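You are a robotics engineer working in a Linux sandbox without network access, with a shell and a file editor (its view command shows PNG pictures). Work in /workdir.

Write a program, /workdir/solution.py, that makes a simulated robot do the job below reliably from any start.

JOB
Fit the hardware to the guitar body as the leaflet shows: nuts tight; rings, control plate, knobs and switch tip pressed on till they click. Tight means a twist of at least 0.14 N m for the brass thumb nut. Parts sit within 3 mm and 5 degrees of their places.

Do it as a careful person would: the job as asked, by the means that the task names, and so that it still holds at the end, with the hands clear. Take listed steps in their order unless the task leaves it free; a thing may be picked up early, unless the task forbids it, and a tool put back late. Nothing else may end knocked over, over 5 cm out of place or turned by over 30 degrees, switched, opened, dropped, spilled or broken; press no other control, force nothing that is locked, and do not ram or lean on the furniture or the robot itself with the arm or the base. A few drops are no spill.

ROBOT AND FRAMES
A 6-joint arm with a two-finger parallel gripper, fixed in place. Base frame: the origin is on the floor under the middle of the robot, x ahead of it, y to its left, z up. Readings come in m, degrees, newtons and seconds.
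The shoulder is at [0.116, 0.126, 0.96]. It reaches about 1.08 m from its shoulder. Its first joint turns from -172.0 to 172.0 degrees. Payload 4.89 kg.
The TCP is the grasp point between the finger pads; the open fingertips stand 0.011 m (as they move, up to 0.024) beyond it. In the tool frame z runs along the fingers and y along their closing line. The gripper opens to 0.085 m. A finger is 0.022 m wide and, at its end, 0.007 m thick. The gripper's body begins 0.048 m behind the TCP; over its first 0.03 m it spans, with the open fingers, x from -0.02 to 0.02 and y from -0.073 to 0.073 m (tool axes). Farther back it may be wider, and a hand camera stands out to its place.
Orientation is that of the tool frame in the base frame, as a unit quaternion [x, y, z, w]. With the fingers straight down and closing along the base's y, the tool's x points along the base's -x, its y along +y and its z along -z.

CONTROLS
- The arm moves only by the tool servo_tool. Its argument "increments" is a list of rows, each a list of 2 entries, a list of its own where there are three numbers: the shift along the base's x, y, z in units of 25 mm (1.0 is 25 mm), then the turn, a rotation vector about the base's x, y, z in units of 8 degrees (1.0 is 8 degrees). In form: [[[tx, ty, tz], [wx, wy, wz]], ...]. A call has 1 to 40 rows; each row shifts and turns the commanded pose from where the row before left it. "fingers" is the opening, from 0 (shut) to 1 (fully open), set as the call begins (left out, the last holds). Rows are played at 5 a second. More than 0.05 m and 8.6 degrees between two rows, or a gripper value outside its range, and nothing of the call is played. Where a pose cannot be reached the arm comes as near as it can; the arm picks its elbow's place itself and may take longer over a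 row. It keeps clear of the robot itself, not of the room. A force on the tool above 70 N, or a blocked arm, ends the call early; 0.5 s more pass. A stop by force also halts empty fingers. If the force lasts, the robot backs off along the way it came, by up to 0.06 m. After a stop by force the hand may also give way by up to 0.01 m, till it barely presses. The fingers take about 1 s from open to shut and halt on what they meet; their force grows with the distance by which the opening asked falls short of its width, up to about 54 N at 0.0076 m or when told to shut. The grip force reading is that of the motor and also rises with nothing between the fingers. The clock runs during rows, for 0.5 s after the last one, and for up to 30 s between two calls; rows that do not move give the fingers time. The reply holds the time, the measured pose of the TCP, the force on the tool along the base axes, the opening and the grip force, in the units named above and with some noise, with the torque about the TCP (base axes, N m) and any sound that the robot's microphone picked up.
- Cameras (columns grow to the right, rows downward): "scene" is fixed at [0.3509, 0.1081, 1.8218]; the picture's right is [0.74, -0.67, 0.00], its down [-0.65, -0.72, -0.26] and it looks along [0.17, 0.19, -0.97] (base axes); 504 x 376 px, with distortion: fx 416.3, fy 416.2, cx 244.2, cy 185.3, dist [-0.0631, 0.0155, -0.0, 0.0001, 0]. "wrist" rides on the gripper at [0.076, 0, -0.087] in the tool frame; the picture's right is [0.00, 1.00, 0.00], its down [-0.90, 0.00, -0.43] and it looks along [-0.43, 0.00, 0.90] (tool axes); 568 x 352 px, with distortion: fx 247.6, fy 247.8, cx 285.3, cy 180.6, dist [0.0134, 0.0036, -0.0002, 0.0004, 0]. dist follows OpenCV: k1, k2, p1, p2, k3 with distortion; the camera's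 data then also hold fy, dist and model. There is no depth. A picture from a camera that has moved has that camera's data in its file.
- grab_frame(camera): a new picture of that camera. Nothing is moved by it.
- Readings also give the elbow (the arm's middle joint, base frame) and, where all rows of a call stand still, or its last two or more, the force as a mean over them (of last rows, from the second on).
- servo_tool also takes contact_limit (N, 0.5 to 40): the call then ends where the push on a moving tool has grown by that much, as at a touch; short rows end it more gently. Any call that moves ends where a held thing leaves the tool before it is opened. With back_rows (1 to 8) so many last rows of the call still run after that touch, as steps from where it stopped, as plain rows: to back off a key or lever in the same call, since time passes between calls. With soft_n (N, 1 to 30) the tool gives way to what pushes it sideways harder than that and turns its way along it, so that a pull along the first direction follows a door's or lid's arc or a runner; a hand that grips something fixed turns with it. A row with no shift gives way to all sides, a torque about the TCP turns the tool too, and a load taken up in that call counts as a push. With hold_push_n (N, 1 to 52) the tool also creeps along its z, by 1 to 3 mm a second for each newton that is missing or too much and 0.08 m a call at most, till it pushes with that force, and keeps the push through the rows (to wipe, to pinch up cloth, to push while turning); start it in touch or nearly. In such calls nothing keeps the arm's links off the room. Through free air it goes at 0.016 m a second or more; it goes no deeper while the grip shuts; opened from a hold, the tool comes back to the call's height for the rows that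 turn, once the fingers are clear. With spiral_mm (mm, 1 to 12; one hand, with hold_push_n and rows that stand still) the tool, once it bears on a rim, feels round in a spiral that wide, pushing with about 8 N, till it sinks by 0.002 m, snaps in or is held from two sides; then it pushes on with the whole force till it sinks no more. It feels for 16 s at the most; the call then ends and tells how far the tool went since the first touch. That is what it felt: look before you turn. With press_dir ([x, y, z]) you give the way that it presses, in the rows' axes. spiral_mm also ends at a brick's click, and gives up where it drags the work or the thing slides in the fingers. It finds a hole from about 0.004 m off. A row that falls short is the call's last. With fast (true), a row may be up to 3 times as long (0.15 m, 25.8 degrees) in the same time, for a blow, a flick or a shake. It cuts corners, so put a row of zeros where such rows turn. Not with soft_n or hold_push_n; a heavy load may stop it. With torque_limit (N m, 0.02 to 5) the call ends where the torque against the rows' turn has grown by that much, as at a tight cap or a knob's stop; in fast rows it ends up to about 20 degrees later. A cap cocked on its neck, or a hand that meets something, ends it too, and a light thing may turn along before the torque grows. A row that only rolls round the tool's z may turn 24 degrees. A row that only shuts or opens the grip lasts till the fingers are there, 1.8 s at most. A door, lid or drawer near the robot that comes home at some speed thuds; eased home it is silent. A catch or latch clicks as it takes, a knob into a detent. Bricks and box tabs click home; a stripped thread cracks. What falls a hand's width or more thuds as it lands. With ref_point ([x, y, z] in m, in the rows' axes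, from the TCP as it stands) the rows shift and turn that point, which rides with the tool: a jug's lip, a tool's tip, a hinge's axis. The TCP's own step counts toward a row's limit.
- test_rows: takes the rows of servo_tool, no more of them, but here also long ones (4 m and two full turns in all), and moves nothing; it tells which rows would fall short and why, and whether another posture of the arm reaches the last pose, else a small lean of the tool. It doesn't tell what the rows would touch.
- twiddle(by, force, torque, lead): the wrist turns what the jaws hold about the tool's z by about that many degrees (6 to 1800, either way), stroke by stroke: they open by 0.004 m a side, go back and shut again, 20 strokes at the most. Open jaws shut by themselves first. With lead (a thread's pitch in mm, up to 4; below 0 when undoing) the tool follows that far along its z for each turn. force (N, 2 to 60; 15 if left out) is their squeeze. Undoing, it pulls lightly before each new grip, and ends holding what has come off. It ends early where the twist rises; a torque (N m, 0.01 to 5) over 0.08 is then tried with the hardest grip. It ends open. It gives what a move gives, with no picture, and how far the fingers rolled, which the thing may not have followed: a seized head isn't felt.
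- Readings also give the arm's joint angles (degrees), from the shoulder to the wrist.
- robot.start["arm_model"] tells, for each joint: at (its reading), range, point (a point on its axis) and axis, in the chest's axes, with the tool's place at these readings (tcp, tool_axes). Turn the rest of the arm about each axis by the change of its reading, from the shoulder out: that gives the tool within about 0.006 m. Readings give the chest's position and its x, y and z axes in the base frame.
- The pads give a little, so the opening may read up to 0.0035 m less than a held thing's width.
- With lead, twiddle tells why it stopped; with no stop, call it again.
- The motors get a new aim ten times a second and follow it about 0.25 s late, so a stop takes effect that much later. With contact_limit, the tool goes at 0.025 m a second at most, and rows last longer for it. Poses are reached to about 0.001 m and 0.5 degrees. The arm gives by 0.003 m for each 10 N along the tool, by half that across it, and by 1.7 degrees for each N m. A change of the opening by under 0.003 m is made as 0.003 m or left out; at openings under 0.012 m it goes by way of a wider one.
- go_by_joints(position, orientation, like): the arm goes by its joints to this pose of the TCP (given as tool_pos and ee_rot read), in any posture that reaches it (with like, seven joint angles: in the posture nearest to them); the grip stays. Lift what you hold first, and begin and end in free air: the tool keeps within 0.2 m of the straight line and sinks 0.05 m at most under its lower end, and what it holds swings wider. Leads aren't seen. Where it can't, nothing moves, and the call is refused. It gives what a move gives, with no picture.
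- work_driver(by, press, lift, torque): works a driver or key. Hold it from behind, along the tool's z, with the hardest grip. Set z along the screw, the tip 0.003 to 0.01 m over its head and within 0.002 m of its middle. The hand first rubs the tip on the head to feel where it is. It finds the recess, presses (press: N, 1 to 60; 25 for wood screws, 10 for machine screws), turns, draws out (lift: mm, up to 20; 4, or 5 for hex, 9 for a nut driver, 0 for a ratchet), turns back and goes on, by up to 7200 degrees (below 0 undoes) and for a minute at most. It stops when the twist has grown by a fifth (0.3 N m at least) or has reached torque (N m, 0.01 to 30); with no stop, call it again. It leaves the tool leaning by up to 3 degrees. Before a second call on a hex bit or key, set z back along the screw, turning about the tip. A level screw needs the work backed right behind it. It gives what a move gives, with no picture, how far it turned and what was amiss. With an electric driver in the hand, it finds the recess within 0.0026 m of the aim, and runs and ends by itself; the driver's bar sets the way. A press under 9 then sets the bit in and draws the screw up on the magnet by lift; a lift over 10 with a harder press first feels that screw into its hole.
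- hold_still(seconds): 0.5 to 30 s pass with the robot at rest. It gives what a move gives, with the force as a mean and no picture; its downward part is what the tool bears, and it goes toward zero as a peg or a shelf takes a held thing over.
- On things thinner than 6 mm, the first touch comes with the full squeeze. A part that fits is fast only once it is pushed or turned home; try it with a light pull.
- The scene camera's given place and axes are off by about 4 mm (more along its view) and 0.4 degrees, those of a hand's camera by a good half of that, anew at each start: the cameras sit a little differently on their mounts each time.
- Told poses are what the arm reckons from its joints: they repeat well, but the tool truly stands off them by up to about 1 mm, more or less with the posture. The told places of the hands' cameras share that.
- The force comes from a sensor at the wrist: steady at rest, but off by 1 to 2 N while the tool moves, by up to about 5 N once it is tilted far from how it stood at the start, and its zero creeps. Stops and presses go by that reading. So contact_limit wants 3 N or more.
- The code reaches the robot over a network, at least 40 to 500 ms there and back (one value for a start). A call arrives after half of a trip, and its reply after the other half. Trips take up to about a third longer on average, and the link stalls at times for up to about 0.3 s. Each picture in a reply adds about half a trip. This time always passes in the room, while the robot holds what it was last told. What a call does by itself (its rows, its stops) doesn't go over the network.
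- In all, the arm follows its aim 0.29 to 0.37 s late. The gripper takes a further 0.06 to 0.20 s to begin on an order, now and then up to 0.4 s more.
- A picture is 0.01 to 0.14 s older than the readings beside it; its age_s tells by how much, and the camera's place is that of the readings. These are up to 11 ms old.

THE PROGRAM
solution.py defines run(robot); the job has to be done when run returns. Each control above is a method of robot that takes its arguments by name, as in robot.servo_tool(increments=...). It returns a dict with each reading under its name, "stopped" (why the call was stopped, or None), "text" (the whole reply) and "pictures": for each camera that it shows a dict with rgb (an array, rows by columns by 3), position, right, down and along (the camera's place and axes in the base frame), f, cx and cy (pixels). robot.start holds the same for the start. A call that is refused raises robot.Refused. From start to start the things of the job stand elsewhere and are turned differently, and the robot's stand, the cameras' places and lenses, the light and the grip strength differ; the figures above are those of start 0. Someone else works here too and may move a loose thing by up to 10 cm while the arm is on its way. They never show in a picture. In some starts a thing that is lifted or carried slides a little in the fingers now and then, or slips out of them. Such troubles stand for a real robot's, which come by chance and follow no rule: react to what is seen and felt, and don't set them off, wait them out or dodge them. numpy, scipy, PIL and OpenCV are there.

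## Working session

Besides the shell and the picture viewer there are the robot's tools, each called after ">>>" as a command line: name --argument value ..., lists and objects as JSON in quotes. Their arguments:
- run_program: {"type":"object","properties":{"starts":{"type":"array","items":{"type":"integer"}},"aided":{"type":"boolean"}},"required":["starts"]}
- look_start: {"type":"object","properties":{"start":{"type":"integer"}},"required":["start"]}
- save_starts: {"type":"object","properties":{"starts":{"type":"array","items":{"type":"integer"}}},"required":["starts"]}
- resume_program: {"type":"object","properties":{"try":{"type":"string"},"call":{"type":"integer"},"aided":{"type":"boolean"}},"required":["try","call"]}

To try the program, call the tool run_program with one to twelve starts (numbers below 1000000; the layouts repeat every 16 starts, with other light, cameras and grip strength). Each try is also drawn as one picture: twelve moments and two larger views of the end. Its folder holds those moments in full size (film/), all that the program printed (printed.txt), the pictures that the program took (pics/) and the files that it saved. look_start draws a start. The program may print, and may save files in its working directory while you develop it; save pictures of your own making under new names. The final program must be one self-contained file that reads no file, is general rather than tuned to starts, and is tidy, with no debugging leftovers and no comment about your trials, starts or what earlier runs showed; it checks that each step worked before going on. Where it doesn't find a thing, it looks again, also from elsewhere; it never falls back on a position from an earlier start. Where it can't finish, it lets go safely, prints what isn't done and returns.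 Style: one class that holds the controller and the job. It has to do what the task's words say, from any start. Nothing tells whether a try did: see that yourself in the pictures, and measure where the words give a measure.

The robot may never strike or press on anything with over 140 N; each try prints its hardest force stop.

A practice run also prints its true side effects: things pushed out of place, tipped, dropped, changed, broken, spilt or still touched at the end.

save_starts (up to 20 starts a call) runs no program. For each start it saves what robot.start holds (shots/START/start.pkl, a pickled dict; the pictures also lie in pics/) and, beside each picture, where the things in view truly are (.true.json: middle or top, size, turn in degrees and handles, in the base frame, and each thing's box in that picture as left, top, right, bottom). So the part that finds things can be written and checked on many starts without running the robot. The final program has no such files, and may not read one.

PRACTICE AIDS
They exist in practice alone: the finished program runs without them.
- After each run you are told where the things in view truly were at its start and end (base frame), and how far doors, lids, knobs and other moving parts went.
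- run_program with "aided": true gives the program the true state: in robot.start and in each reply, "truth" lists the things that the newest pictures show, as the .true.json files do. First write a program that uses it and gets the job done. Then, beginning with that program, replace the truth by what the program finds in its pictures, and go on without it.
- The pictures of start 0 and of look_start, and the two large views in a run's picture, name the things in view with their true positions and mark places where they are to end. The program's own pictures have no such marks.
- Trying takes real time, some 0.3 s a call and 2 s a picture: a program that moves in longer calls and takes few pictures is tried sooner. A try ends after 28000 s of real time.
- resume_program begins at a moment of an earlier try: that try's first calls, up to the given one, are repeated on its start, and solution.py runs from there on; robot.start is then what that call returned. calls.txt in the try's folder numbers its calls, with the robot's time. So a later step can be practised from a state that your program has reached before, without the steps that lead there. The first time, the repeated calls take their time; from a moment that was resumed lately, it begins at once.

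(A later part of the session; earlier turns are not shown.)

```bash
cd /workdir; ls -la . src dev | head -100; cat src/a_geom.py
```

```text
.:
total 76
drwxr-xr-x  8 agent agent  4096 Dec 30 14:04 .
drwxr-xr-x 22 root  root   4096 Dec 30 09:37 ..
drwxr-xr-x  2 agent agent  4096 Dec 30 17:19 dev
drwxr-xr-x  2 agent agent  4096 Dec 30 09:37 pics
drwxr-xr-x 28 agent agent  4096 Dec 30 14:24 runs
drwxr-xr-x 18 agent agent  4096 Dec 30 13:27 shots
-rw-r--r--  1 agent agent 43647 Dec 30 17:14 solution.py
drwxr-xr-x  2 agent agent  4096 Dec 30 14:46 src
drwxr-xr-x  3 agent agent  4096 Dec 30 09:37 start0

dev:
total 10996
drwxr-xr-x 2 agent agent    4096 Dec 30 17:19 .
drwxr-xr-x 8 agent agent    4096 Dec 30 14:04 ..
-rw-r--r-- 1 agent agent 1967407 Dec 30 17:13 a.png
-rw-r--r-- 1 agent agent 2514320 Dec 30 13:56 b.png
-rw-r--r-- 1 agent agent    1700 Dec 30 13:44 base.py
-rw-r--r-- 1 agent agent    2492 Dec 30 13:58 bodyfit.pkl
-rw-r--r-- 1 agent agent     108 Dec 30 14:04 build.sh
-rw-r--r-- 1 agent agent    2364 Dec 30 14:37 colstat.py
-rw-r--r-- 1 agent agent    3422 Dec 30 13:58 core0.py
-rw-r--r-- 1 agent agent    1049 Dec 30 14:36 data.py
-rw-r--r-- 1 agent agent     162 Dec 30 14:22 fake.py
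-rw-r--r-- 1 agent agent    2169 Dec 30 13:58 fitbody.py
-rw-r--r-- 1 agent agent    4175 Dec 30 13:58 fitparts.py
-rw-r--r-- 1 agent agent    1719 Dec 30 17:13 fitsmall.py
-rw-r--r-- 1 agent agent     515 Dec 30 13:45 grid.py
-rw-r--r-- 1 agent agent    1450 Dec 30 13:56 lib.py
-rw-r--r-- 1 agent agent     596 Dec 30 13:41 mos.py
-rw-r--r-- 1 agent agent 2345523 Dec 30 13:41 mos0.png
-rw-r--r-- 1 agent agent 2288453 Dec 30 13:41 mos1.png
-rw-r--r-- 1 agent agent    3664 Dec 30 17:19 o1.txt
-rw-r--r-- 1 agent agent    3623 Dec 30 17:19 o2.txt
-rw-r--r-- 1 agent agent  123057 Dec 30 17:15 spot0.pkl
-rw-r--r-- 1 agent agent  123057 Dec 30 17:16 spot1.pkl
-rw-r--r-- 1 agent agent  122898 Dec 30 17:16 spot10.pkl
-rw-r--r-- 1 agent agent  123057 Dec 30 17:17 spot11.pkl
-rw-r--r-- 1 agent agent  122898 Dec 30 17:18 spot12.pkl
-rw-r--r-- 1 agent agent  123057 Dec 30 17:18 spot13.pkl
-rw-r--r-- 1 agent agent  123057 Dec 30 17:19 spot14.pkl
-rw-r--r-- 1 agent agent  123057 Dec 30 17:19 spot15.pkl
-rw-r--r-- 1 agent agent  123057 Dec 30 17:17 spot2.pkl
-rw-r--r-- 1 agent agent  123057 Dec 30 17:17 spot3.pkl
-rw-r--r-- 1 agent agent  123057 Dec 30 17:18 spot4.pkl
-rw-r--r-- 1 agent agent  123057 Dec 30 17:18 spot5.pkl
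-rw-r--r-- 1 agent agent  123057 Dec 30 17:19 spot6.pkl
-rw-r--r-- 1 agent agent  123057 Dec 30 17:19 spot7.pkl
-rw-r--r-- 1 agent agent  123057 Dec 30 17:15 spot8.pkl
-rw-r--r-- 1 agent agent  123057 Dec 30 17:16 spot9.pkl
-rw-r--r-- 1 agent agent    1797 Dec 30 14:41 t_search.py
-rw-r--r-- 1 agent agent     277 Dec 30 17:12 t_show.py
-rw-r--r-- 1 agent agent    2209 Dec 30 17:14 t_spot.py
-rw-r--r-- 1 agent agent     714 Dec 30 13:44 tr.py
-rw-r--r-- 1 agent agent    1264 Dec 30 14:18 x_collect.py
-rw-r--r-- 1 agent agent    4907 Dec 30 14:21 x_manip.py

src:
total 60
drwxr-xr-x 2 agent agent  4096 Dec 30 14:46 .
drwxr-xr-x 8 agent agent  4096 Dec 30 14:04 ..
-rw-r--r-- 1 agent agent 15648 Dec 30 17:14 a_geom.py
-rw-r--r-- 1 agent agent 13490 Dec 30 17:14 b_vision.py
-rw-r--r-- 1 agent agent  9914 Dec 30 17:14 c_arm.py
-rw-r--r-- 1 agent agent  4595 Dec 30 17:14 d_find.py
"""Fit the hardware to a guitar body in the order of the leaflet.

Everything is found by fitting simple solid models to the pictures of the hand camera. Poses
are 4 x 4 matrices in metres; the models are written in millimetres, each standing on z = 0.
"""
from functools import cache
from itertools import product
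from types import SimpleNamespace as Record

import cv2
import numpy as np
from scipy.interpolate import CubicSpline
from scipy.ndimage import map_coordinates, maximum_filter
from scipy.spatial.transform import Rotation

MM = 1e-3
X, Y, Z = np.eye(3)

# The tone of each paint on a level face, against that of the table, and how far it may stray.
PAINT = {name: k for k, name in enumerate("black brass cream hole maple mat paper red steel walnut".split())}
PAINTS = np.float32([(-0.17, -0.34, -1.2, 0.07, 0.08, 0.6), (0.07, 0.68, 0.0, 0.12, 0.25, 0.6),
                     (-0.13, -0.14, 0.3, 0.04, 0.06, 0.45), (-0.1, -0.15, -1.8, 0.4, 0.5, 0.8),
                     (-0.03, 0.01, 0.22, 0.04, 0.06, 0.4), (-0.25, -0.35, -0.3, 0.04, 0.06, 0.4),
                     (-0.16, -0.27, 0.3, 0.05, 0.06, 0.5), (0.34, -0.03, -0.43, 0.13, 0.15, 0.5),
                     (-0.17, -0.27, 0.25, 0.05, 0.06, 0.5), (0.1, -0.09, -0.65, 0.07, 0.12, 0.4)])


# ---------------------------------------------------------------- geometry

def pose(axes=np.eye(3), origin=(0, 0, 0)):
    T = np.eye(4)
    T[:3, :3], T[:3, 3] = axes, origin
    return T


def shift(x=0.0, y=0.0, z=0.0):
    return pose(origin=(x, y, z))


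def turn(axis, degrees, about=np.zeros(3)):
    R = cv2.Rodrigues(np.asarray(axis, float) * np.radians(degrees))[0]
    return pose(R, about - R @ about)


def nudge(step):
    return pose(cv2.Rodrigues(np.asarray(step[3:6], float))[0], step[:3])


def inverse(T):
    return pose(T[:3, :3].T, -T[:3, :3].T @ T[:3, 3])


def apply(T, points):
    return points @ T[:3, :3].T + T[:3, 3]


def length(v):
    return np.linalg.norm(v, axis=-1)


def dot(a, b):
    return (a * b).sum(-1)


def unit(v):
    return v / np.maximum(length(v), 1e-12)[..., None]


def angle(a, b):
    return np.degrees(np.arccos(np.clip(dot(unit(a), unit(b)), -1, 1)))


def align(a, b, about=np.zeros(3)):
    """The least turn that takes direction a to direction b."""
    axis = np.cross(a, b)
    if length(axis) < 1e-9:
        axis = np.cross(a, X if abs(a[0]) < 0.9 else Y)
    return turn(unit(axis), angle(a, b), about)


def rotation_between(A, B):
    return Rotation.from_matrix(B[:3, :3] @ A[:3, :3].T).as_rotvec(degrees=True)


def heading(degrees):
    a = np.radians(degrees)
    return np.stack([np.cos(a), np.sin(a), 0 * a], -1)


def yaw_of(T):
    return np.degrees(np.arctan2(T[1, 0], T[0, 0]))


# ---------------------------------------------------------------- solid models

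def block(x, y, half_x, half_y, low, high, paint=None, edges=1.0, filled=True):
    """A box. `edges` is the trust in its edges; one that is not filled is only a drawing."""
    return Record(round=False, middle=np.array([x, y, (low + high) / 2]) * MM, paint=paint,
                  half=np.array([half_x, half_y, (high - low) / 2]) * MM, edges=edges, filled=filled)


def disc(x, y, radius, low, high, paint=None, edges=1.0, filled=True):
    solid = block(x, y, radius, radius, low, high, paint, edges, filled)
    solid.round = True
    return solid


def spaced(half, step):
    count = max(1, round(2 * half / step))
    return (np.arange(count) + 0.5) / count * 2 * half - half


def circle(radius, step):
    count = max(8, round(2 * np.pi * radius / step))
    return heading(np.arange(count) * 360 / count)


def edge_samples(solid, step):
    """Points on the edges of a solid as rows of (point, tangent, trust)."""
    half, rows = solid.half, []
    levels = {-half[2], half[2]}
    if solid.round:
        rows = [(d * half[0] + z * Z, np.cross(Z, d)) for z in levels for d in circle(half[0], step * 0.6)]
    else:
        for along, first, second in ((0, 1, 2), (1, 0, 2), (2, 0, 1)):
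            if half[along] > 0.7 * MM:
                for a, b, c in product(spaced(half[along] - 0.6 * MM, step), {-half[first], half[first]},
                                       {-half[second], half[second]}):
                    point = np.zeros(3)
                    point[[along, first, second]] = a, b, c
                    rows.append((point, np.eye(3)[along]))
    return [[*(solid.middle + p), *t, solid.edges] for p, t in rows]


def face_samples(solid, step, inset):
    """Points on the faces of a solid as rows of (point, normal)."""
    half, rows = solid.half, []
    inner = np.maximum(half - inset, 1e-5)
    for normal, first, second in ((2, 0, 1),) if solid.round else ((2, 0, 1), (0, 1, 2), (1, 0, 2)):
        for sign, a, b in product((-1, 1), spaced(inner[first], step), spaced(inner[second], step)):
            if not solid.round or np.hypot(a, b) <= inner[0]:
                point = np.zeros(3)
                point[[normal, first, second]] = sign * half[normal], a, b
                rows.append((point, sign * np.eye(3)[normal]))
    if solid.round:
        rows += [(d * half[0] + z * Z, d) for d in circle(half[0], step) for z in spaced(inner[2], step)]
    return np.array([[*(solid.middle + p), *n] for p, n in rows])


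def bulk(solids):
    """Solids packed into arrays, for distances and lines of sight."""
    return Record(middle=np.array([s.middle for s in solids]), half=np.array([s.half for s in solids]),
                  round=np.array([s.round for s in solids]), outline=None)


def distance(body, points):
    """Signed distance from points to a bulk, in its own frame."""
    away = np.abs(points[:, None] - body.middle)
    over = away - body.half
    if body.round.any():
        over[:, body.round, 0] = np.hypot(away[:, body.round, 0], away[:, body.round, 1]) - body.half[body.round, 0]
        over[:, body.round, 1] = -1.0
    gap = (length(np.maximum(over, 0)) + np.minimum(over.max(2), 0)).min(1)
    if body.outline is not None:
        over = np.stack([body.outline(points), points[:, 2]], 1)
        gap = np.minimum(gap, length(np.maximum(over, 0)) + np.minimum(over.max(1), 0))
    return gap


def hidden(body, eye, points, grow):
    """Which points the bulk, grown by a margin, hides from the eye."""
    half = body.half + grow
    ray = (points - eye)[:, None] + 1e-12
    start = eye - body.middle
    first, second = (-half - start) / ray, (half - start) / ray
    enter, leave = np.minimum(first, second), np.maximum(first, second)
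    if body.round.any():
        flat, start = ray[..., :2], start[body.round, :2]
        a, b = (flat ** 2).sum(2), (flat * start).sum(2)
        square = b * b - a * ((start ** 2).sum(1) - half[body.round, 0] ** 2)
        root = np.sqrt(np.maximum(square, 0))
        enter[:, body.round, 0] = np.where(square > 0, (-b - root) / a, np.inf)
        leave[:, body.round, 0] = (-b + root) / a
    enter, leave = np.maximum(enter.max(2), 0), np.minimum(leave.min(2), 1)
    covered = ((enter < leave) & (half > 0).all(1)).any(1)
    if body.outline is not None:
        below = points[:, 2] < -MM
        crossing = eye + ray[:, 0] * (-eye[2] / ray[:, 0, 2])[:, None]
        covered |= below & (body.outline(crossing) < grow)
    return covered


def model(solids, step=2.5 * MM):
    """What the eye and the hand need to know of a thing that is made of these solids."""
    filled = [s for s in solids if s.filled]
    shape = bulk(filled)
    edges = np.array([row for s in solids if s.edges for row in edge_samples(s, step)])
    shape.edges = edges[distance(shape, edges[:, :3]) > -0.2 * MM]
    shape.posts = [s for s in filled if s.round and s.edges and s.half[2] > 3 * MM]
    faces, shape.paints = [], []
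    for solid in (s for s in solids if s.paint):
        rows = face_samples(solid, step * 1.3, 1.2 * MM)
        others = [s for s in solids if s is not solid and (s.filled or s.paint and solid.filled)]
        if others:
            keep = distance(bulk(others), rows[:, :3] + rows[:, 3:] * 0.1 * MM) > (MM if solid.filled else 0)
            rows = rows[keep]
        faces += list(rows)
        shape.paints += [PAINT[solid.paint]] * len(rows)
    shape.faces, shape.paints = np.array(faces), np.array(shape.paints, int)
    shape.skin = np.vstack([skin(s, 2 * step) for s in filled])
    shape.low, shape.high = shape.skin.min(0), shape.skin.max(0)
    shape.centre = (shape.low + shape.high) / 2
    shape.radius = length(shape.high - shape.centre)
    return shape


def skin(solid, step):
    """Points all over a solid, its corners included."""
    if solid.round:
        levels = np.linspace(-1, 1, int(2 * solid.half[2] / step) + 2) * solid.half[2]
        points = [d * solid.half[0] + z * Z for d in circle(solid.half[0], step * 0.6) for z in levels]
        return solid.middle + np.array(points + [-solid.half[2] * Z, solid.half[2] * Z])
    grid = np.array(list(product(*(np.linspace(-1, 1, int(2 * h / step) + 2) for h in solid.half))))
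    return solid.middle + grid[np.abs(grid).max(1) > 0.999] * solid.half


def hole(x, y, radius, z):
    return disc(x, y, radius, z, z, "hole", filled=False)


def part_model(solids, rests, spins, step=2.5 * MM):
    """A part: `rests` are its directions that can point up, `spins` its turns about z that change nothing."""
    shape = model(solids, step)
    shape.rests, shape.spins, shape.is_round = np.array(rests), spins, len(spins) > 2
    return shape


def pickup_model(wood):
    return part_model([block(0, 0, 18, 35, 0, 24, wood, 0.7), block(0, 0, 17, 34, 24, 25.5, wood, 0)]
                      + [block(x, 0, 1.5, 28, 25.8, 25.8, "steel", filled=False) for x in (-8, 8)],
                      (Z, X, Y, -Z), HALF_TURNS)


def guitar_model():
    """The body; its top is z = 0, x runs to the neck and the controls lie on the side of -y."""
    rim = np.array([
        (161.8, -28.2), (157.7, -50.0), (152.4, -69.5), (141.4, -87.9), (120.6, -96.5), (90.5, -99.4),
        (70.5, -96.8), (50.5, -93.1), (30.8, -97.8), (11.0, -109.9), (-18.8, -124.8), (-49.3, -132.0),
        (-79.5, -135.8), (-109.7, -131.6), (-140.2, -119.1), (-164.3, -95.9), (-175.2, -64.7),
        (-177.6, -30.0), (-173.8, 5.0), (-166.6, 39.8), (-156.5, 71.5), (-139.4, 99.9), (-109.4, 121.8),
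        (-74.5, 132.6), (-39.0, 126.7), (-8.9, 114.4), (21.4, 101.5), (50.5, 90.0), (80.5, 95.1),
        (110.5, 103.0), (140.5, 106.9), (163.1, 99.6), (177.8, 75.5), (173.4, 49.8), (168.1, 27.2)]) * MM
    run = np.r_[0, np.cumsum(length(np.diff(rim, axis=0)))]
    curve, along = CubicSpline(run, rim), np.linspace(0, run[-1], 160)
    cavities = [block(x, y, a, b, 0, 0, filled=False) for x, y, a, b in
                ((-10, 0, 18.6, 35.7), (63.8, 0, 18.5, 35.7), (-66.1, -96, 46.7, 10.8), (134, 0, 27, 28.1))]
    posts = [solid for side in (-1, 1) for solid in (
        disc(-62, 37 * side, 7.85, 0, 4), disc(-62, 37 * side, 2.25, 4, 18, edges=0),
        disc(-110, 41 * side, 6.9, 0, 2), disc(-110, 41 * side, 3, 2, 25, edges=0))]
    shape = model(cavities + posts, 3.5 * MM)
    edges = shape.edges
    on_post = distance(shape, edges[:, :3]) < MM
    edges = edges[(edges[:, 0] < 160 * MM) & ~(on_post & (edges[:, 2] < MM))]
    flat = np.zeros((len(along), 1))
    shape.rim = np.hstack([curve(along), flat])
    shape.edges = np.vstack([edges, np.hstack([shape.rim, unit(curve(along, 1)), flat, flat + 0.6])])
    shape.cavities, shape.centre, shape.radius = bulk(cavities), np.zeros(3), 0.2

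    inside = np.zeros((600, 600), np.uint8)
    cv2.fillPoly(inside, [np.round(shape.rim[:, :2] / MM + 300).astype(np.int32)], 1)
    field = (cv2.distanceTransform(1 - inside, cv2.DIST_L2, 5) - cv2.distanceTransform(inside, cv2.DIST_L2, 5)) * MM
    shape.outline = lambda points: map_coordinates(field, points[:, 1::-1].T / MM + 300, order=1, mode="nearest")
    faces = face_samples(block(0, 0, 180, 140, -1, 0), 0.02, 0)
    shape.faces = faces[(faces[:, 5] > 0) & (shape.outline(faces) < -0.008) & (distance(shape.cavities, faces[:, :3]) > 0.005)]
    shape.paints = np.full(len(shape.faces), PAINT["red"])
    return shape


def finger_reach(opening):
    """How far the fingertips stand beyond the TCP; they swing forward as they shut."""
    return np.sqrt(0.0575 ** 2 - (opening / 2 - 0.0057) ** 2) - 0.033


def hand_solids(opening):
    """The pads first, then the rest of the fingers and the gripper's body, in the tool frame."""
    gap, tip = opening / 2 / MM, finger_reach(opening) / MM
    layers = ((11, 0, 7.2, 37.5, 0), (8, 0, 13, 38, 17), (13.5, 2, 22, 52, 36))
    fingers = [block(0, side * (gap + (inner + outer) / 2), half, (outer - inner) / 2, tip - back, tip - front)
               for half, inner, outer, back, front in layers for side in (-1, 1)]
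    links = [block(0, side * (gap + 16), 19.5, 16, tip - 75, tip - 46) for side in (-1, 1)]
    return fingers + links + [block(0, 0, 20, max(gap + 32, 64), -100, -50), disc(0, 0, 40, -150, -72)]


ATTITUDES = np.array([turn(heading(towards), lean) @ turn(Z, spin) @ turn(Y, 180) for spin in range(0, 360, 15)
                      for lean, towards in [(0, 0), *product((10, 20, 30, 40), range(0, 360, 30))]])
GUITAR = guitar_model()
GUITAR_HEIGHT = 40 * MM
MAT_HEIGHT = 9 * MM
FLOORS = (0.0, MAT_HEIGHT, GUITAR_HEIGHT)
MAT = model([block(0, 0, 80, 130, 0, 9, "mat")], 9 * MM)
LEAFLET = model([block(0, 161, 210, 161, -3, 0, "paper")], 15 * MM)
LEAFLET_FOOT = model([block(0, 96, 212, 98, 0, 20)], 0.1)
LEAFLET_LEAN = turn(X, 55)
HALF_TURNS, ANY_TURN = (0, 180), range(0, 360, 15)
SHAPES = {
    "walnut pickup": pickup_model("walnut"),
    "maple pickup": pickup_model("maple"),
    "ring": part_model([block(x, 0, 2.5, 44, 0, 8.8, "cream", 0) for x in (-21.5, 21.5)]
                       + [block(0, y, 19, 4, 0, 8.8, "cream", 0) for y in (-40, 40)]
                       + [block(0, 0, 24, 44, 0, 8.8, filled=False), block(0, 0, 19, 36, 0, 8.8, filled=False)],
                       (Z,), HALF_TURNS),
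    "control plate": part_model([block(0, 0, 14.8, 54, 11, 13, "steel"), block(0, 0, 10, 46, 0, 11, edges=0),
                                 disc(0, 36, 5.7, 13, 14.2, "black"), disc(0, 36, 2, 14.2, 30, "black", 0.5)]
                                + [solid for y in (-36, 0) for solid in (
                                    disc(0, y, 5.5, 13, 15, edges=0), disc(0, y, 3, 15, 28, edges=0.3))],
                                (Z,), (0,)),
    "tailpiece": part_model([block(0, 0, 8.9, 51.9, 0, 12, "black")]
                            + [hole(0, y, 3.55, z) for y in (-41, 41) for z in (0, 12)], (Z, X, Y), HALF_TURNS),
    "bridge": part_model([block(0, 0, 7, 43.8, 0, 11, "steel")]
                         + [block(0, (k - 2.5) * 10.4, 2.8, 3.8, 11, 14, "brass", 0.4) for k in range(6)]
                         + [hole(0, y, 2.95, z) for y in (-37, 37) for z in (0, 11)], (Z, X, Y, -Z), HALF_TURNS),
    "nut": part_model([disc(0, 0, 5.5, 0, 3, edges=0.7), disc(0, 0, 9.55, 3, 13, "brass"),
                       hole(0, 0, 3.1, 0), hole(0, 0, 3.1, 13)], (Z, X, -Z), ANY_TURN, 2 * MM),
    "knob": part_model([disc(0, 0, 9.4, 0, 16, "walnut"), disc(0, 0, 9, 16, 16, "maple", 0, False),
                        hole(0, 0, 3, 0)], (Z, X, -Z), ANY_TURN, 2 * MM),
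    "switch tip": part_model([disc(0, 0, 6.1, 0, 16.5, "cream"), disc(0, 0, 4, 16.5, 18.7, "cream", 0.5),
                              hole(0, 0, 2, 0)], (X, Z, -Z), ANY_TURN, 1.5 * MM),
}


def resting(shape, up):
    """The pose of a shape that lies on z = 0 over the origin, with its direction `up` pointing up."""
    T = align(up, Z) @ shift(*-shape.centre)
    return shift(z=-apply(T, shape.skin)[:, 2].min()) @ T
```

```bash
cd /workdir; cat src/b_vision.py
```

```text
# ---------------------------------------------------------------- pictures

def make_view(picture):
    """A picture with its camera; `told` is the camera's pose as the robot gives it."""
    axes = Rotation.from_matrix(np.stack([picture[k] for k in ("right", "down", "along")], 1)).as_matrix()
    told = pose(axes, picture["position"])
    return Record(told=told, pose=told, image=cv2.GaussianBlur(np.float32(picture["rgb"]), (0, 0), 0.6),
                  focal=np.array([picture["f"], picture.get("fy", picture["f"])]),
                  middle=np.array([picture["cx"], picture["cy"]]),
                  lens=np.asarray(picture.get("dist", np.zeros(5)), float), hand=[], table=None)


def to_pixels(view, points):
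    """Pixels of points that are given in the camera's frame."""
    flat = points[..., :2] / np.maximum(points[..., 2:], MM)
    x, y = flat[..., 0], flat[..., 1]
    k1, k2, p1, p2, k3 = view.lens
    r = np.minimum(x * x + y * y, 3.0)
    bent = np.stack([x * k + 2 * p1 * x * y + p2 * (r + 2 * x * x),
                     y * k + p1 * (r + 2 * y * y) + 2 * p2 * x * y], -1)
    return bent * view.focal + view.middle


def project(view, points):
    return to_pixels(view, apply(inverse(view.pose), points))


def sample(image, pixels, how=cv2.INTER_LINEAR):
    grid = np.float32(pixels).reshape(len(pixels), -1, 2)
    values = cv2.remap(image, grid[..., 0], grid[..., 1], how, borderMode=cv2.BORDER_REPLICATE)
    return values.reshape(pixels.shape[:-1] + image.shape[2:])


def in_sight(view, points, things):
    """Which points the view shows; `things` are the (shape, pose) that may be in the way."""
    pixels = project(view, points)
    seen = ((pixels > 3) & (pixels < np.array(view.image.shape[1::-1]) - 4)).all(1)
    for (shape, T), grow in [(t, 0.6 * MM) for t in view.hand] + [(t, -0.1 * MM) for t in things]:
        if seen.any():
            back = inverse(T)
            seen[seen] = ~hidden(shape, apply(back, view.pose[:3, 3]), apply(back, points[seen]), grow)
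    return seen


def edges_from(shape, eye):
    """The edges of a shape with the flanks of its round solids, as seen from a point in its frame."""
    rows = [shape.edges]
    for post in shape.posts:
        to_eye = (eye - post.middle) * [1, 1, 0]
        lean = min(post.half[0] / max(length(to_eye), 1e-6), 1.0)
        for side, z in product((-1, 1), spaced(post.half[2] - MM, 1.5 * MM)):
            out = unit(to_eye) * lean + side * np.cross(Z, unit(to_eye)) * np.sqrt(1 - lean ** 2)
            rows.append([[*(post.middle + out * post.half[0] + z * Z), *Z, post.edges * (lean < 0.3)]])
    return np.vstack(rows)


def outline_in(view, shape, T, others):
    """The edge points of a shape that a view shows: world points, pixels, normals and trust."""
    rows = edges_from(shape, apply(inverse(T), view.pose[:3, 3]))
    rows = rows[in_sight(view, apply(T, rows[:, :3]), [(shape, T), *others])]
    points = apply(T, rows[:, :3])
    pixels = project(view, points)
    run = project(view, points + rows[:, 3:6] @ T[:3, :3].T * 1e-4) - pixels
    scale = view.focal[0] * 1e-4 / length(points - view.pose[:3, 3])
    tangents = unit(run)
    normals = tangents[:, ::-1] * [1, -1]
    apart = pixels[None] - pixels[:, None]
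    across, along = np.abs((apart * normals[:, None]).sum(2)), np.abs((apart * tangents[:, None]).sum(2))
    crowded = ((across > 0.7) & (across < 2.2) & (along < 2.5) & (np.abs(tangents @ tangents.T) > 0.97)).any(1)
    return points, pixels, normals, rows[:, 6] * np.minimum(length(run) / scale, 1) * np.where(crowded, 0.4, 1)


def find_edges(view, pixels, normals, reach):
    """Along each normal, how far off the likeliest edge is and how clear it is, from 0 to 1."""
    steps = np.arange(-reach - 1.5, reach + 1.6, 0.5)
    tangents = normals[:, ::-1] * [-1, 1]
    grid = (pixels[:, None, None] + steps[:, None, None] * normals[:, None, None]
            + np.array([-1, 0, 1])[:, None] * tangents[:, None, None])
    patch = sample(view.image, grid, cv2.INTER_CUBIC)
    profile = patch.mean(2)
    slope = length(profile[:, 2:] - profile[:, :-2])
    skew = length(patch[:, 1:-1, 2] - patch[:, 1:-1, 0]) / 2
    contrast = np.maximum(slope - skew, 0) / (length(profile[:, 1:-1]) + 40)
    peaks = (slope[:, 1:-1] >= slope[:, 2:]) & (slope[:, 1:-1] > slope[:, :-2])
    clear = (contrast / (contrast + 0.03))[:, 1:-1] * peaks
    best, row = np.argmax(clear * np.exp(-0.5 * (steps[2:-2] / reach) ** 2), 1), np.arange(len(pixels))
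    before, at, after = (slope[row, best + k] for k in range(3))
    fine = np.clip(0.5 * (before - after) / np.minimum(before - 2 * at + after, -1e-6), -0.5, 0.5)
    return steps[2:-2][best] + 0.5 * fine, clear[row, best]


def pixel_slopes(view, points, normals, about, axes):
    """How pixels move along their normals as points shift along and turn about these axes."""
    moves = [np.broadcast_to(a, points.shape) for a in axes.T] + [np.cross(a, points - about) for a in axes.T]
    moved = project(view, points + np.array(moves) * 1e-5) - project(view, points)
    return (moved * normals).sum(2).T / 1e-5


def fit(shape, start, views, freedom, reaches, others=(), axes=np.eye(3), mount=None):
    """Move a shape from `start` till its edges lie on those of the views.

    `freedom` is how far (mm, degrees) it may be off along and about `axes`. With `mount`, the
    place of the camera on the hand is fitted too, and kept in that record.
    """
    spread = np.r_[np.array(freedom[:3]) * MM, np.radians(freedom[3:])]
    if mount:
        spread = np.r_[spread, [5 * MM] * 3, np.radians([0.6] * 3)]
    state, T = np.zeros(len(spread)), start
    frame = pose(axes, apply(start, shape.centre))
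    for reach in reaches:
        slopes, offsets, trusts = [], [], []
        for view in views:
            points, pixels, normals, trust = outline_in(view, shape, T, others)
            if len(points) < 4:
                continue
            offset, clear = find_edges(view, pixels, normals, reach)
            slope = pixel_slopes(view, points, normals, apply(T, shape.centre), axes)
            if mount:
                slope = np.hstack([slope, -pixel_slopes(view, points, normals, view.pose[:3, 3], view.pose[:3, :3])])
            slopes.append(slope * spread)
            offsets.append(offset)
            trusts.append(trust * clear ** 2)
        if not slopes:
            break
        slope, offset, trust = np.vstack(slopes), np.concatenate(offsets), np.concatenate(trusts)
        step = np.zeros(len(spread))
        for _ in range(5):
            weight = trust / (1 + ((offset - slope @ step) / (0.35 * reach)) ** 2) / (0.7 * reach) ** 2
            step = np.linalg.solve(slope.T @ (slope * weight[:, None]) + np.eye(len(spread)),
                                   slope.T @ (weight * offset) - state)
        state += step
        T = frame @ nudge(state * spread) @ inverse(frame) @ start
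        if mount:
            mount.pose = mount.pose @ nudge((step * spread)[6:])
            for view in views:
                view.pose = view.told @ mount.pose
    return T


def tone(rgb):
    """Colours as the logarithms of red over green, green over blue, and green."""
    return np.log(np.maximum(rgb, 0) + 4) @ np.float32([[1, 0, 0], [-1, 1, 1], [0, -1, 0]])


def likeness(tones, paints, upward=1.0):
    """How well tones, taken against that of the table, suit these paints; side faces are darker."""
    usual = PAINTS[paints, :3] - 0.7 * (1 - np.clip(upward, 0, 1))[..., None] * Z
    return 1 / (1 + (((tones - usual) / PAINTS[paints, 3:]) ** 2).sum(-1) / 4) ** 2


def paint_weights(paints):
    """Weights for samples of paint that give the small patches a say too."""
    return np.bincount(paints)[paints] ** -0.6


def agreement(shape, T, views, others=()):
    """How well the views bear out the edges and the paints of a shape at T, each from 0 to 1."""
    edges, trusts, colours, paints = [[0.0]], [[3.0]], [[0.0]], [[len(PAINTS)]]
    points, normals = apply(T, shape.faces[:, :3]), shape.faces[:, 3:] @ T[:3, :3].T
    for view in views:
        _, pixels, across, trust = outline_in(view, shape, T, others)
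        if len(pixels):
            offset, clear = find_edges(view, pixels, across, 1.5)
            edges.append(clear * np.exp(-0.5 * (offset / 0.8) ** 2))
            trusts.append(trust)
        seen = dot(unit(view.pose[:3, 3] - points), normals) > 0.35
        seen &= (shape.paints != PAINT["steel"]) | (normals[:, 2] > 0.5)
        seen[seen] = in_sight(view, points[seen] + normals[seen] * 0.2 * MM, [(shape, T), *others])
        if seen.any():
            tones = tone(sample(view.image, project(view, points[seen]))) - view.table
            colours.append(likeness(tones, shape.paints[seen], normals[seen, 2]))
            paints.append(shape.paints[seen])
    weights = paint_weights(np.concatenate(paints))
    weights[0] = 0.1
    return (np.average(np.concatenate(edges), weights=np.concatenate(trusts)),
            np.average(np.concatenate(colours), weights=weights))


def score(shape, T, views, others=()):
    edges, paints = agreement(shape, T, views, others)
    return edges * (0.25 + paints)


# ---------------------------------------------------------------- searching

def chart(views, frame, half, cell, others=()):
    """Evidence on a grid of level planes: for a height, maps of edges in 8 directions and of each paint."""
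    x, y = np.meshgrid(*(np.arange(-h, h, cell) for h in half))
    flat = np.stack([x, y, 0 * x], -1)
    sides = np.float32(heading(np.arange(8) * 22.5))

    @cache
    def layer(level):
        points = apply(frame, flat + level * 2 * cell * Z)
        total, count = np.zeros((8 + len(PAINTS),) + x.shape, np.float32), np.zeros(x.shape, np.float32)
        for view in views:
            coarse = points[2::4, 2::4]
            seen = in_sight(view, coarse.reshape(-1, 3), others).reshape(coarse.shape[:2])
            if not seen.any():
                continue
            seen = cv2.resize(np.float32(seen), x.shape[::-1]) ** 2
            blur = 0.4 * cell * view.focal[0] / length(view.pose[:3, 3] - coarse).min()
            image = sample(cv2.GaussianBlur(view.image, (0, 0), blur), project(view, points))
            down, right = np.gradient(image, axis=(0, 1))
            slopes = np.array([length(right * a + down * b) for a, b, _ in sides])
            contrast = np.maximum(slopes - np.roll(slopes, 4, 0), 0) / (length(image) + 40)
            tones = tone(image) - view.table
            total += seen * np.array([*(contrast / (contrast + 0.03)), *(likeness(tones, p) for p in PAINT.values())])
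            count += seen
        return total / np.maximum(count, 0.7)

    return Record(layer=layer, frame=frame, cell=cell, points=flat)


def stencil(shape, rest, cell):
    """The edges and paints of a resting shape that show from above, as rows of (point, channel, weight)."""
    back = inverse(rest)

    def shown(points):
        return sum(~hidden(shape, apply(back, 0.3 * Z + 0.08 * side), points, -0.1 * MM)
                   for side in heading(np.arange(4) * 90.0 + 45)) >= 3

    edges = edges_from(shape, apply(back, Z))
    tangents = edges[:, 3:6] @ rest[:3, :3].T
    flanks = np.arange(len(edges)) >= len(shape.edges)
    keep = (shown(edges[:, :3]) | flanks) & (abs(tangents[:, 2]) < 0.85) & (edges[:, 6] > 0)
    top = (shape.faces[:, 3:] @ rest[2, :3] > 0.5) & shown(shape.faces[:, :3] + shape.faces[:, 3:] * 0.2 * MM)
    keep, top = (np.flatnonzero(k)[::1 + k.sum() // most] for k, most in ((keep, 70), (top, 45)))
    return Record(edges=apply(rest, edges[keep, :3]), trusts=edges[keep, 6] / edges[keep, 6].sum(),
                  normals=np.degrees(np.arctan2(tangents[keep, 1], tangents[keep, 0])) + 90,
                  faces=apply(rest, shape.faces[top, :3]), paints=shape.paints[top],
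                  weights=paint_weights(shape.paints[top]) / max(paint_weights(shape.paints[top]).sum(), 1e-9))


def search(maps, shape, rest, floors, spins, count):
    """The likeliest poses of a shape that rests in a given way; `floors` maps heights to where they are."""
    marks, (rows, columns) = stencil(shape, rest, maps.cell), maps.points.shape[:2]

    def gather(points, channels, weights):
        total = np.zeros((rows, columns), np.float32)
        for (x, y, level), channel, weight in zip(np.int32(np.round(points / maps.cell / [1, 1, 2])), channels, weights):
            total[max(-y, 0):rows - max(y, 0), max(-x, 0):columns - max(x, 0)] += np.float32(weight) * maps.layer(
                level)[channel, max(y, 0):rows + min(y, 0), max(x, 0):columns + min(x, 0)]
        return total

    poses = [shift(z=height) @ turn(Z, spin) for height in floors if np.any(floors[height]) for spin in spins]
    best, which = np.zeros((rows, columns), np.float32), np.zeros((rows, columns), int)
    for k, T in enumerate(poses):
        edges = gather(apply(T, marks.edges), np.int32(np.round((marks.normals + yaw_of(T)) / 22.5)) % 8, marks.trusts)
        value = edges * (0.15 + gather(apply(T, marks.faces), 8 + marks.paints, marks.weights)) * floors[T[2, 3]]
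        which[value > best] = k
        best = np.maximum(best, value)
    peaks = np.argwhere((best == maximum_filter(best, int(8 * MM / maps.cell) + 3)) & (best > 0.02))
    peaks = sorted(map(tuple, peaks), key=lambda peak: -best[peak])[:count]
    return [maps.frame @ shift(*maps.points[p]) @ poses[which[p]] @ rest for p in peaks]
```

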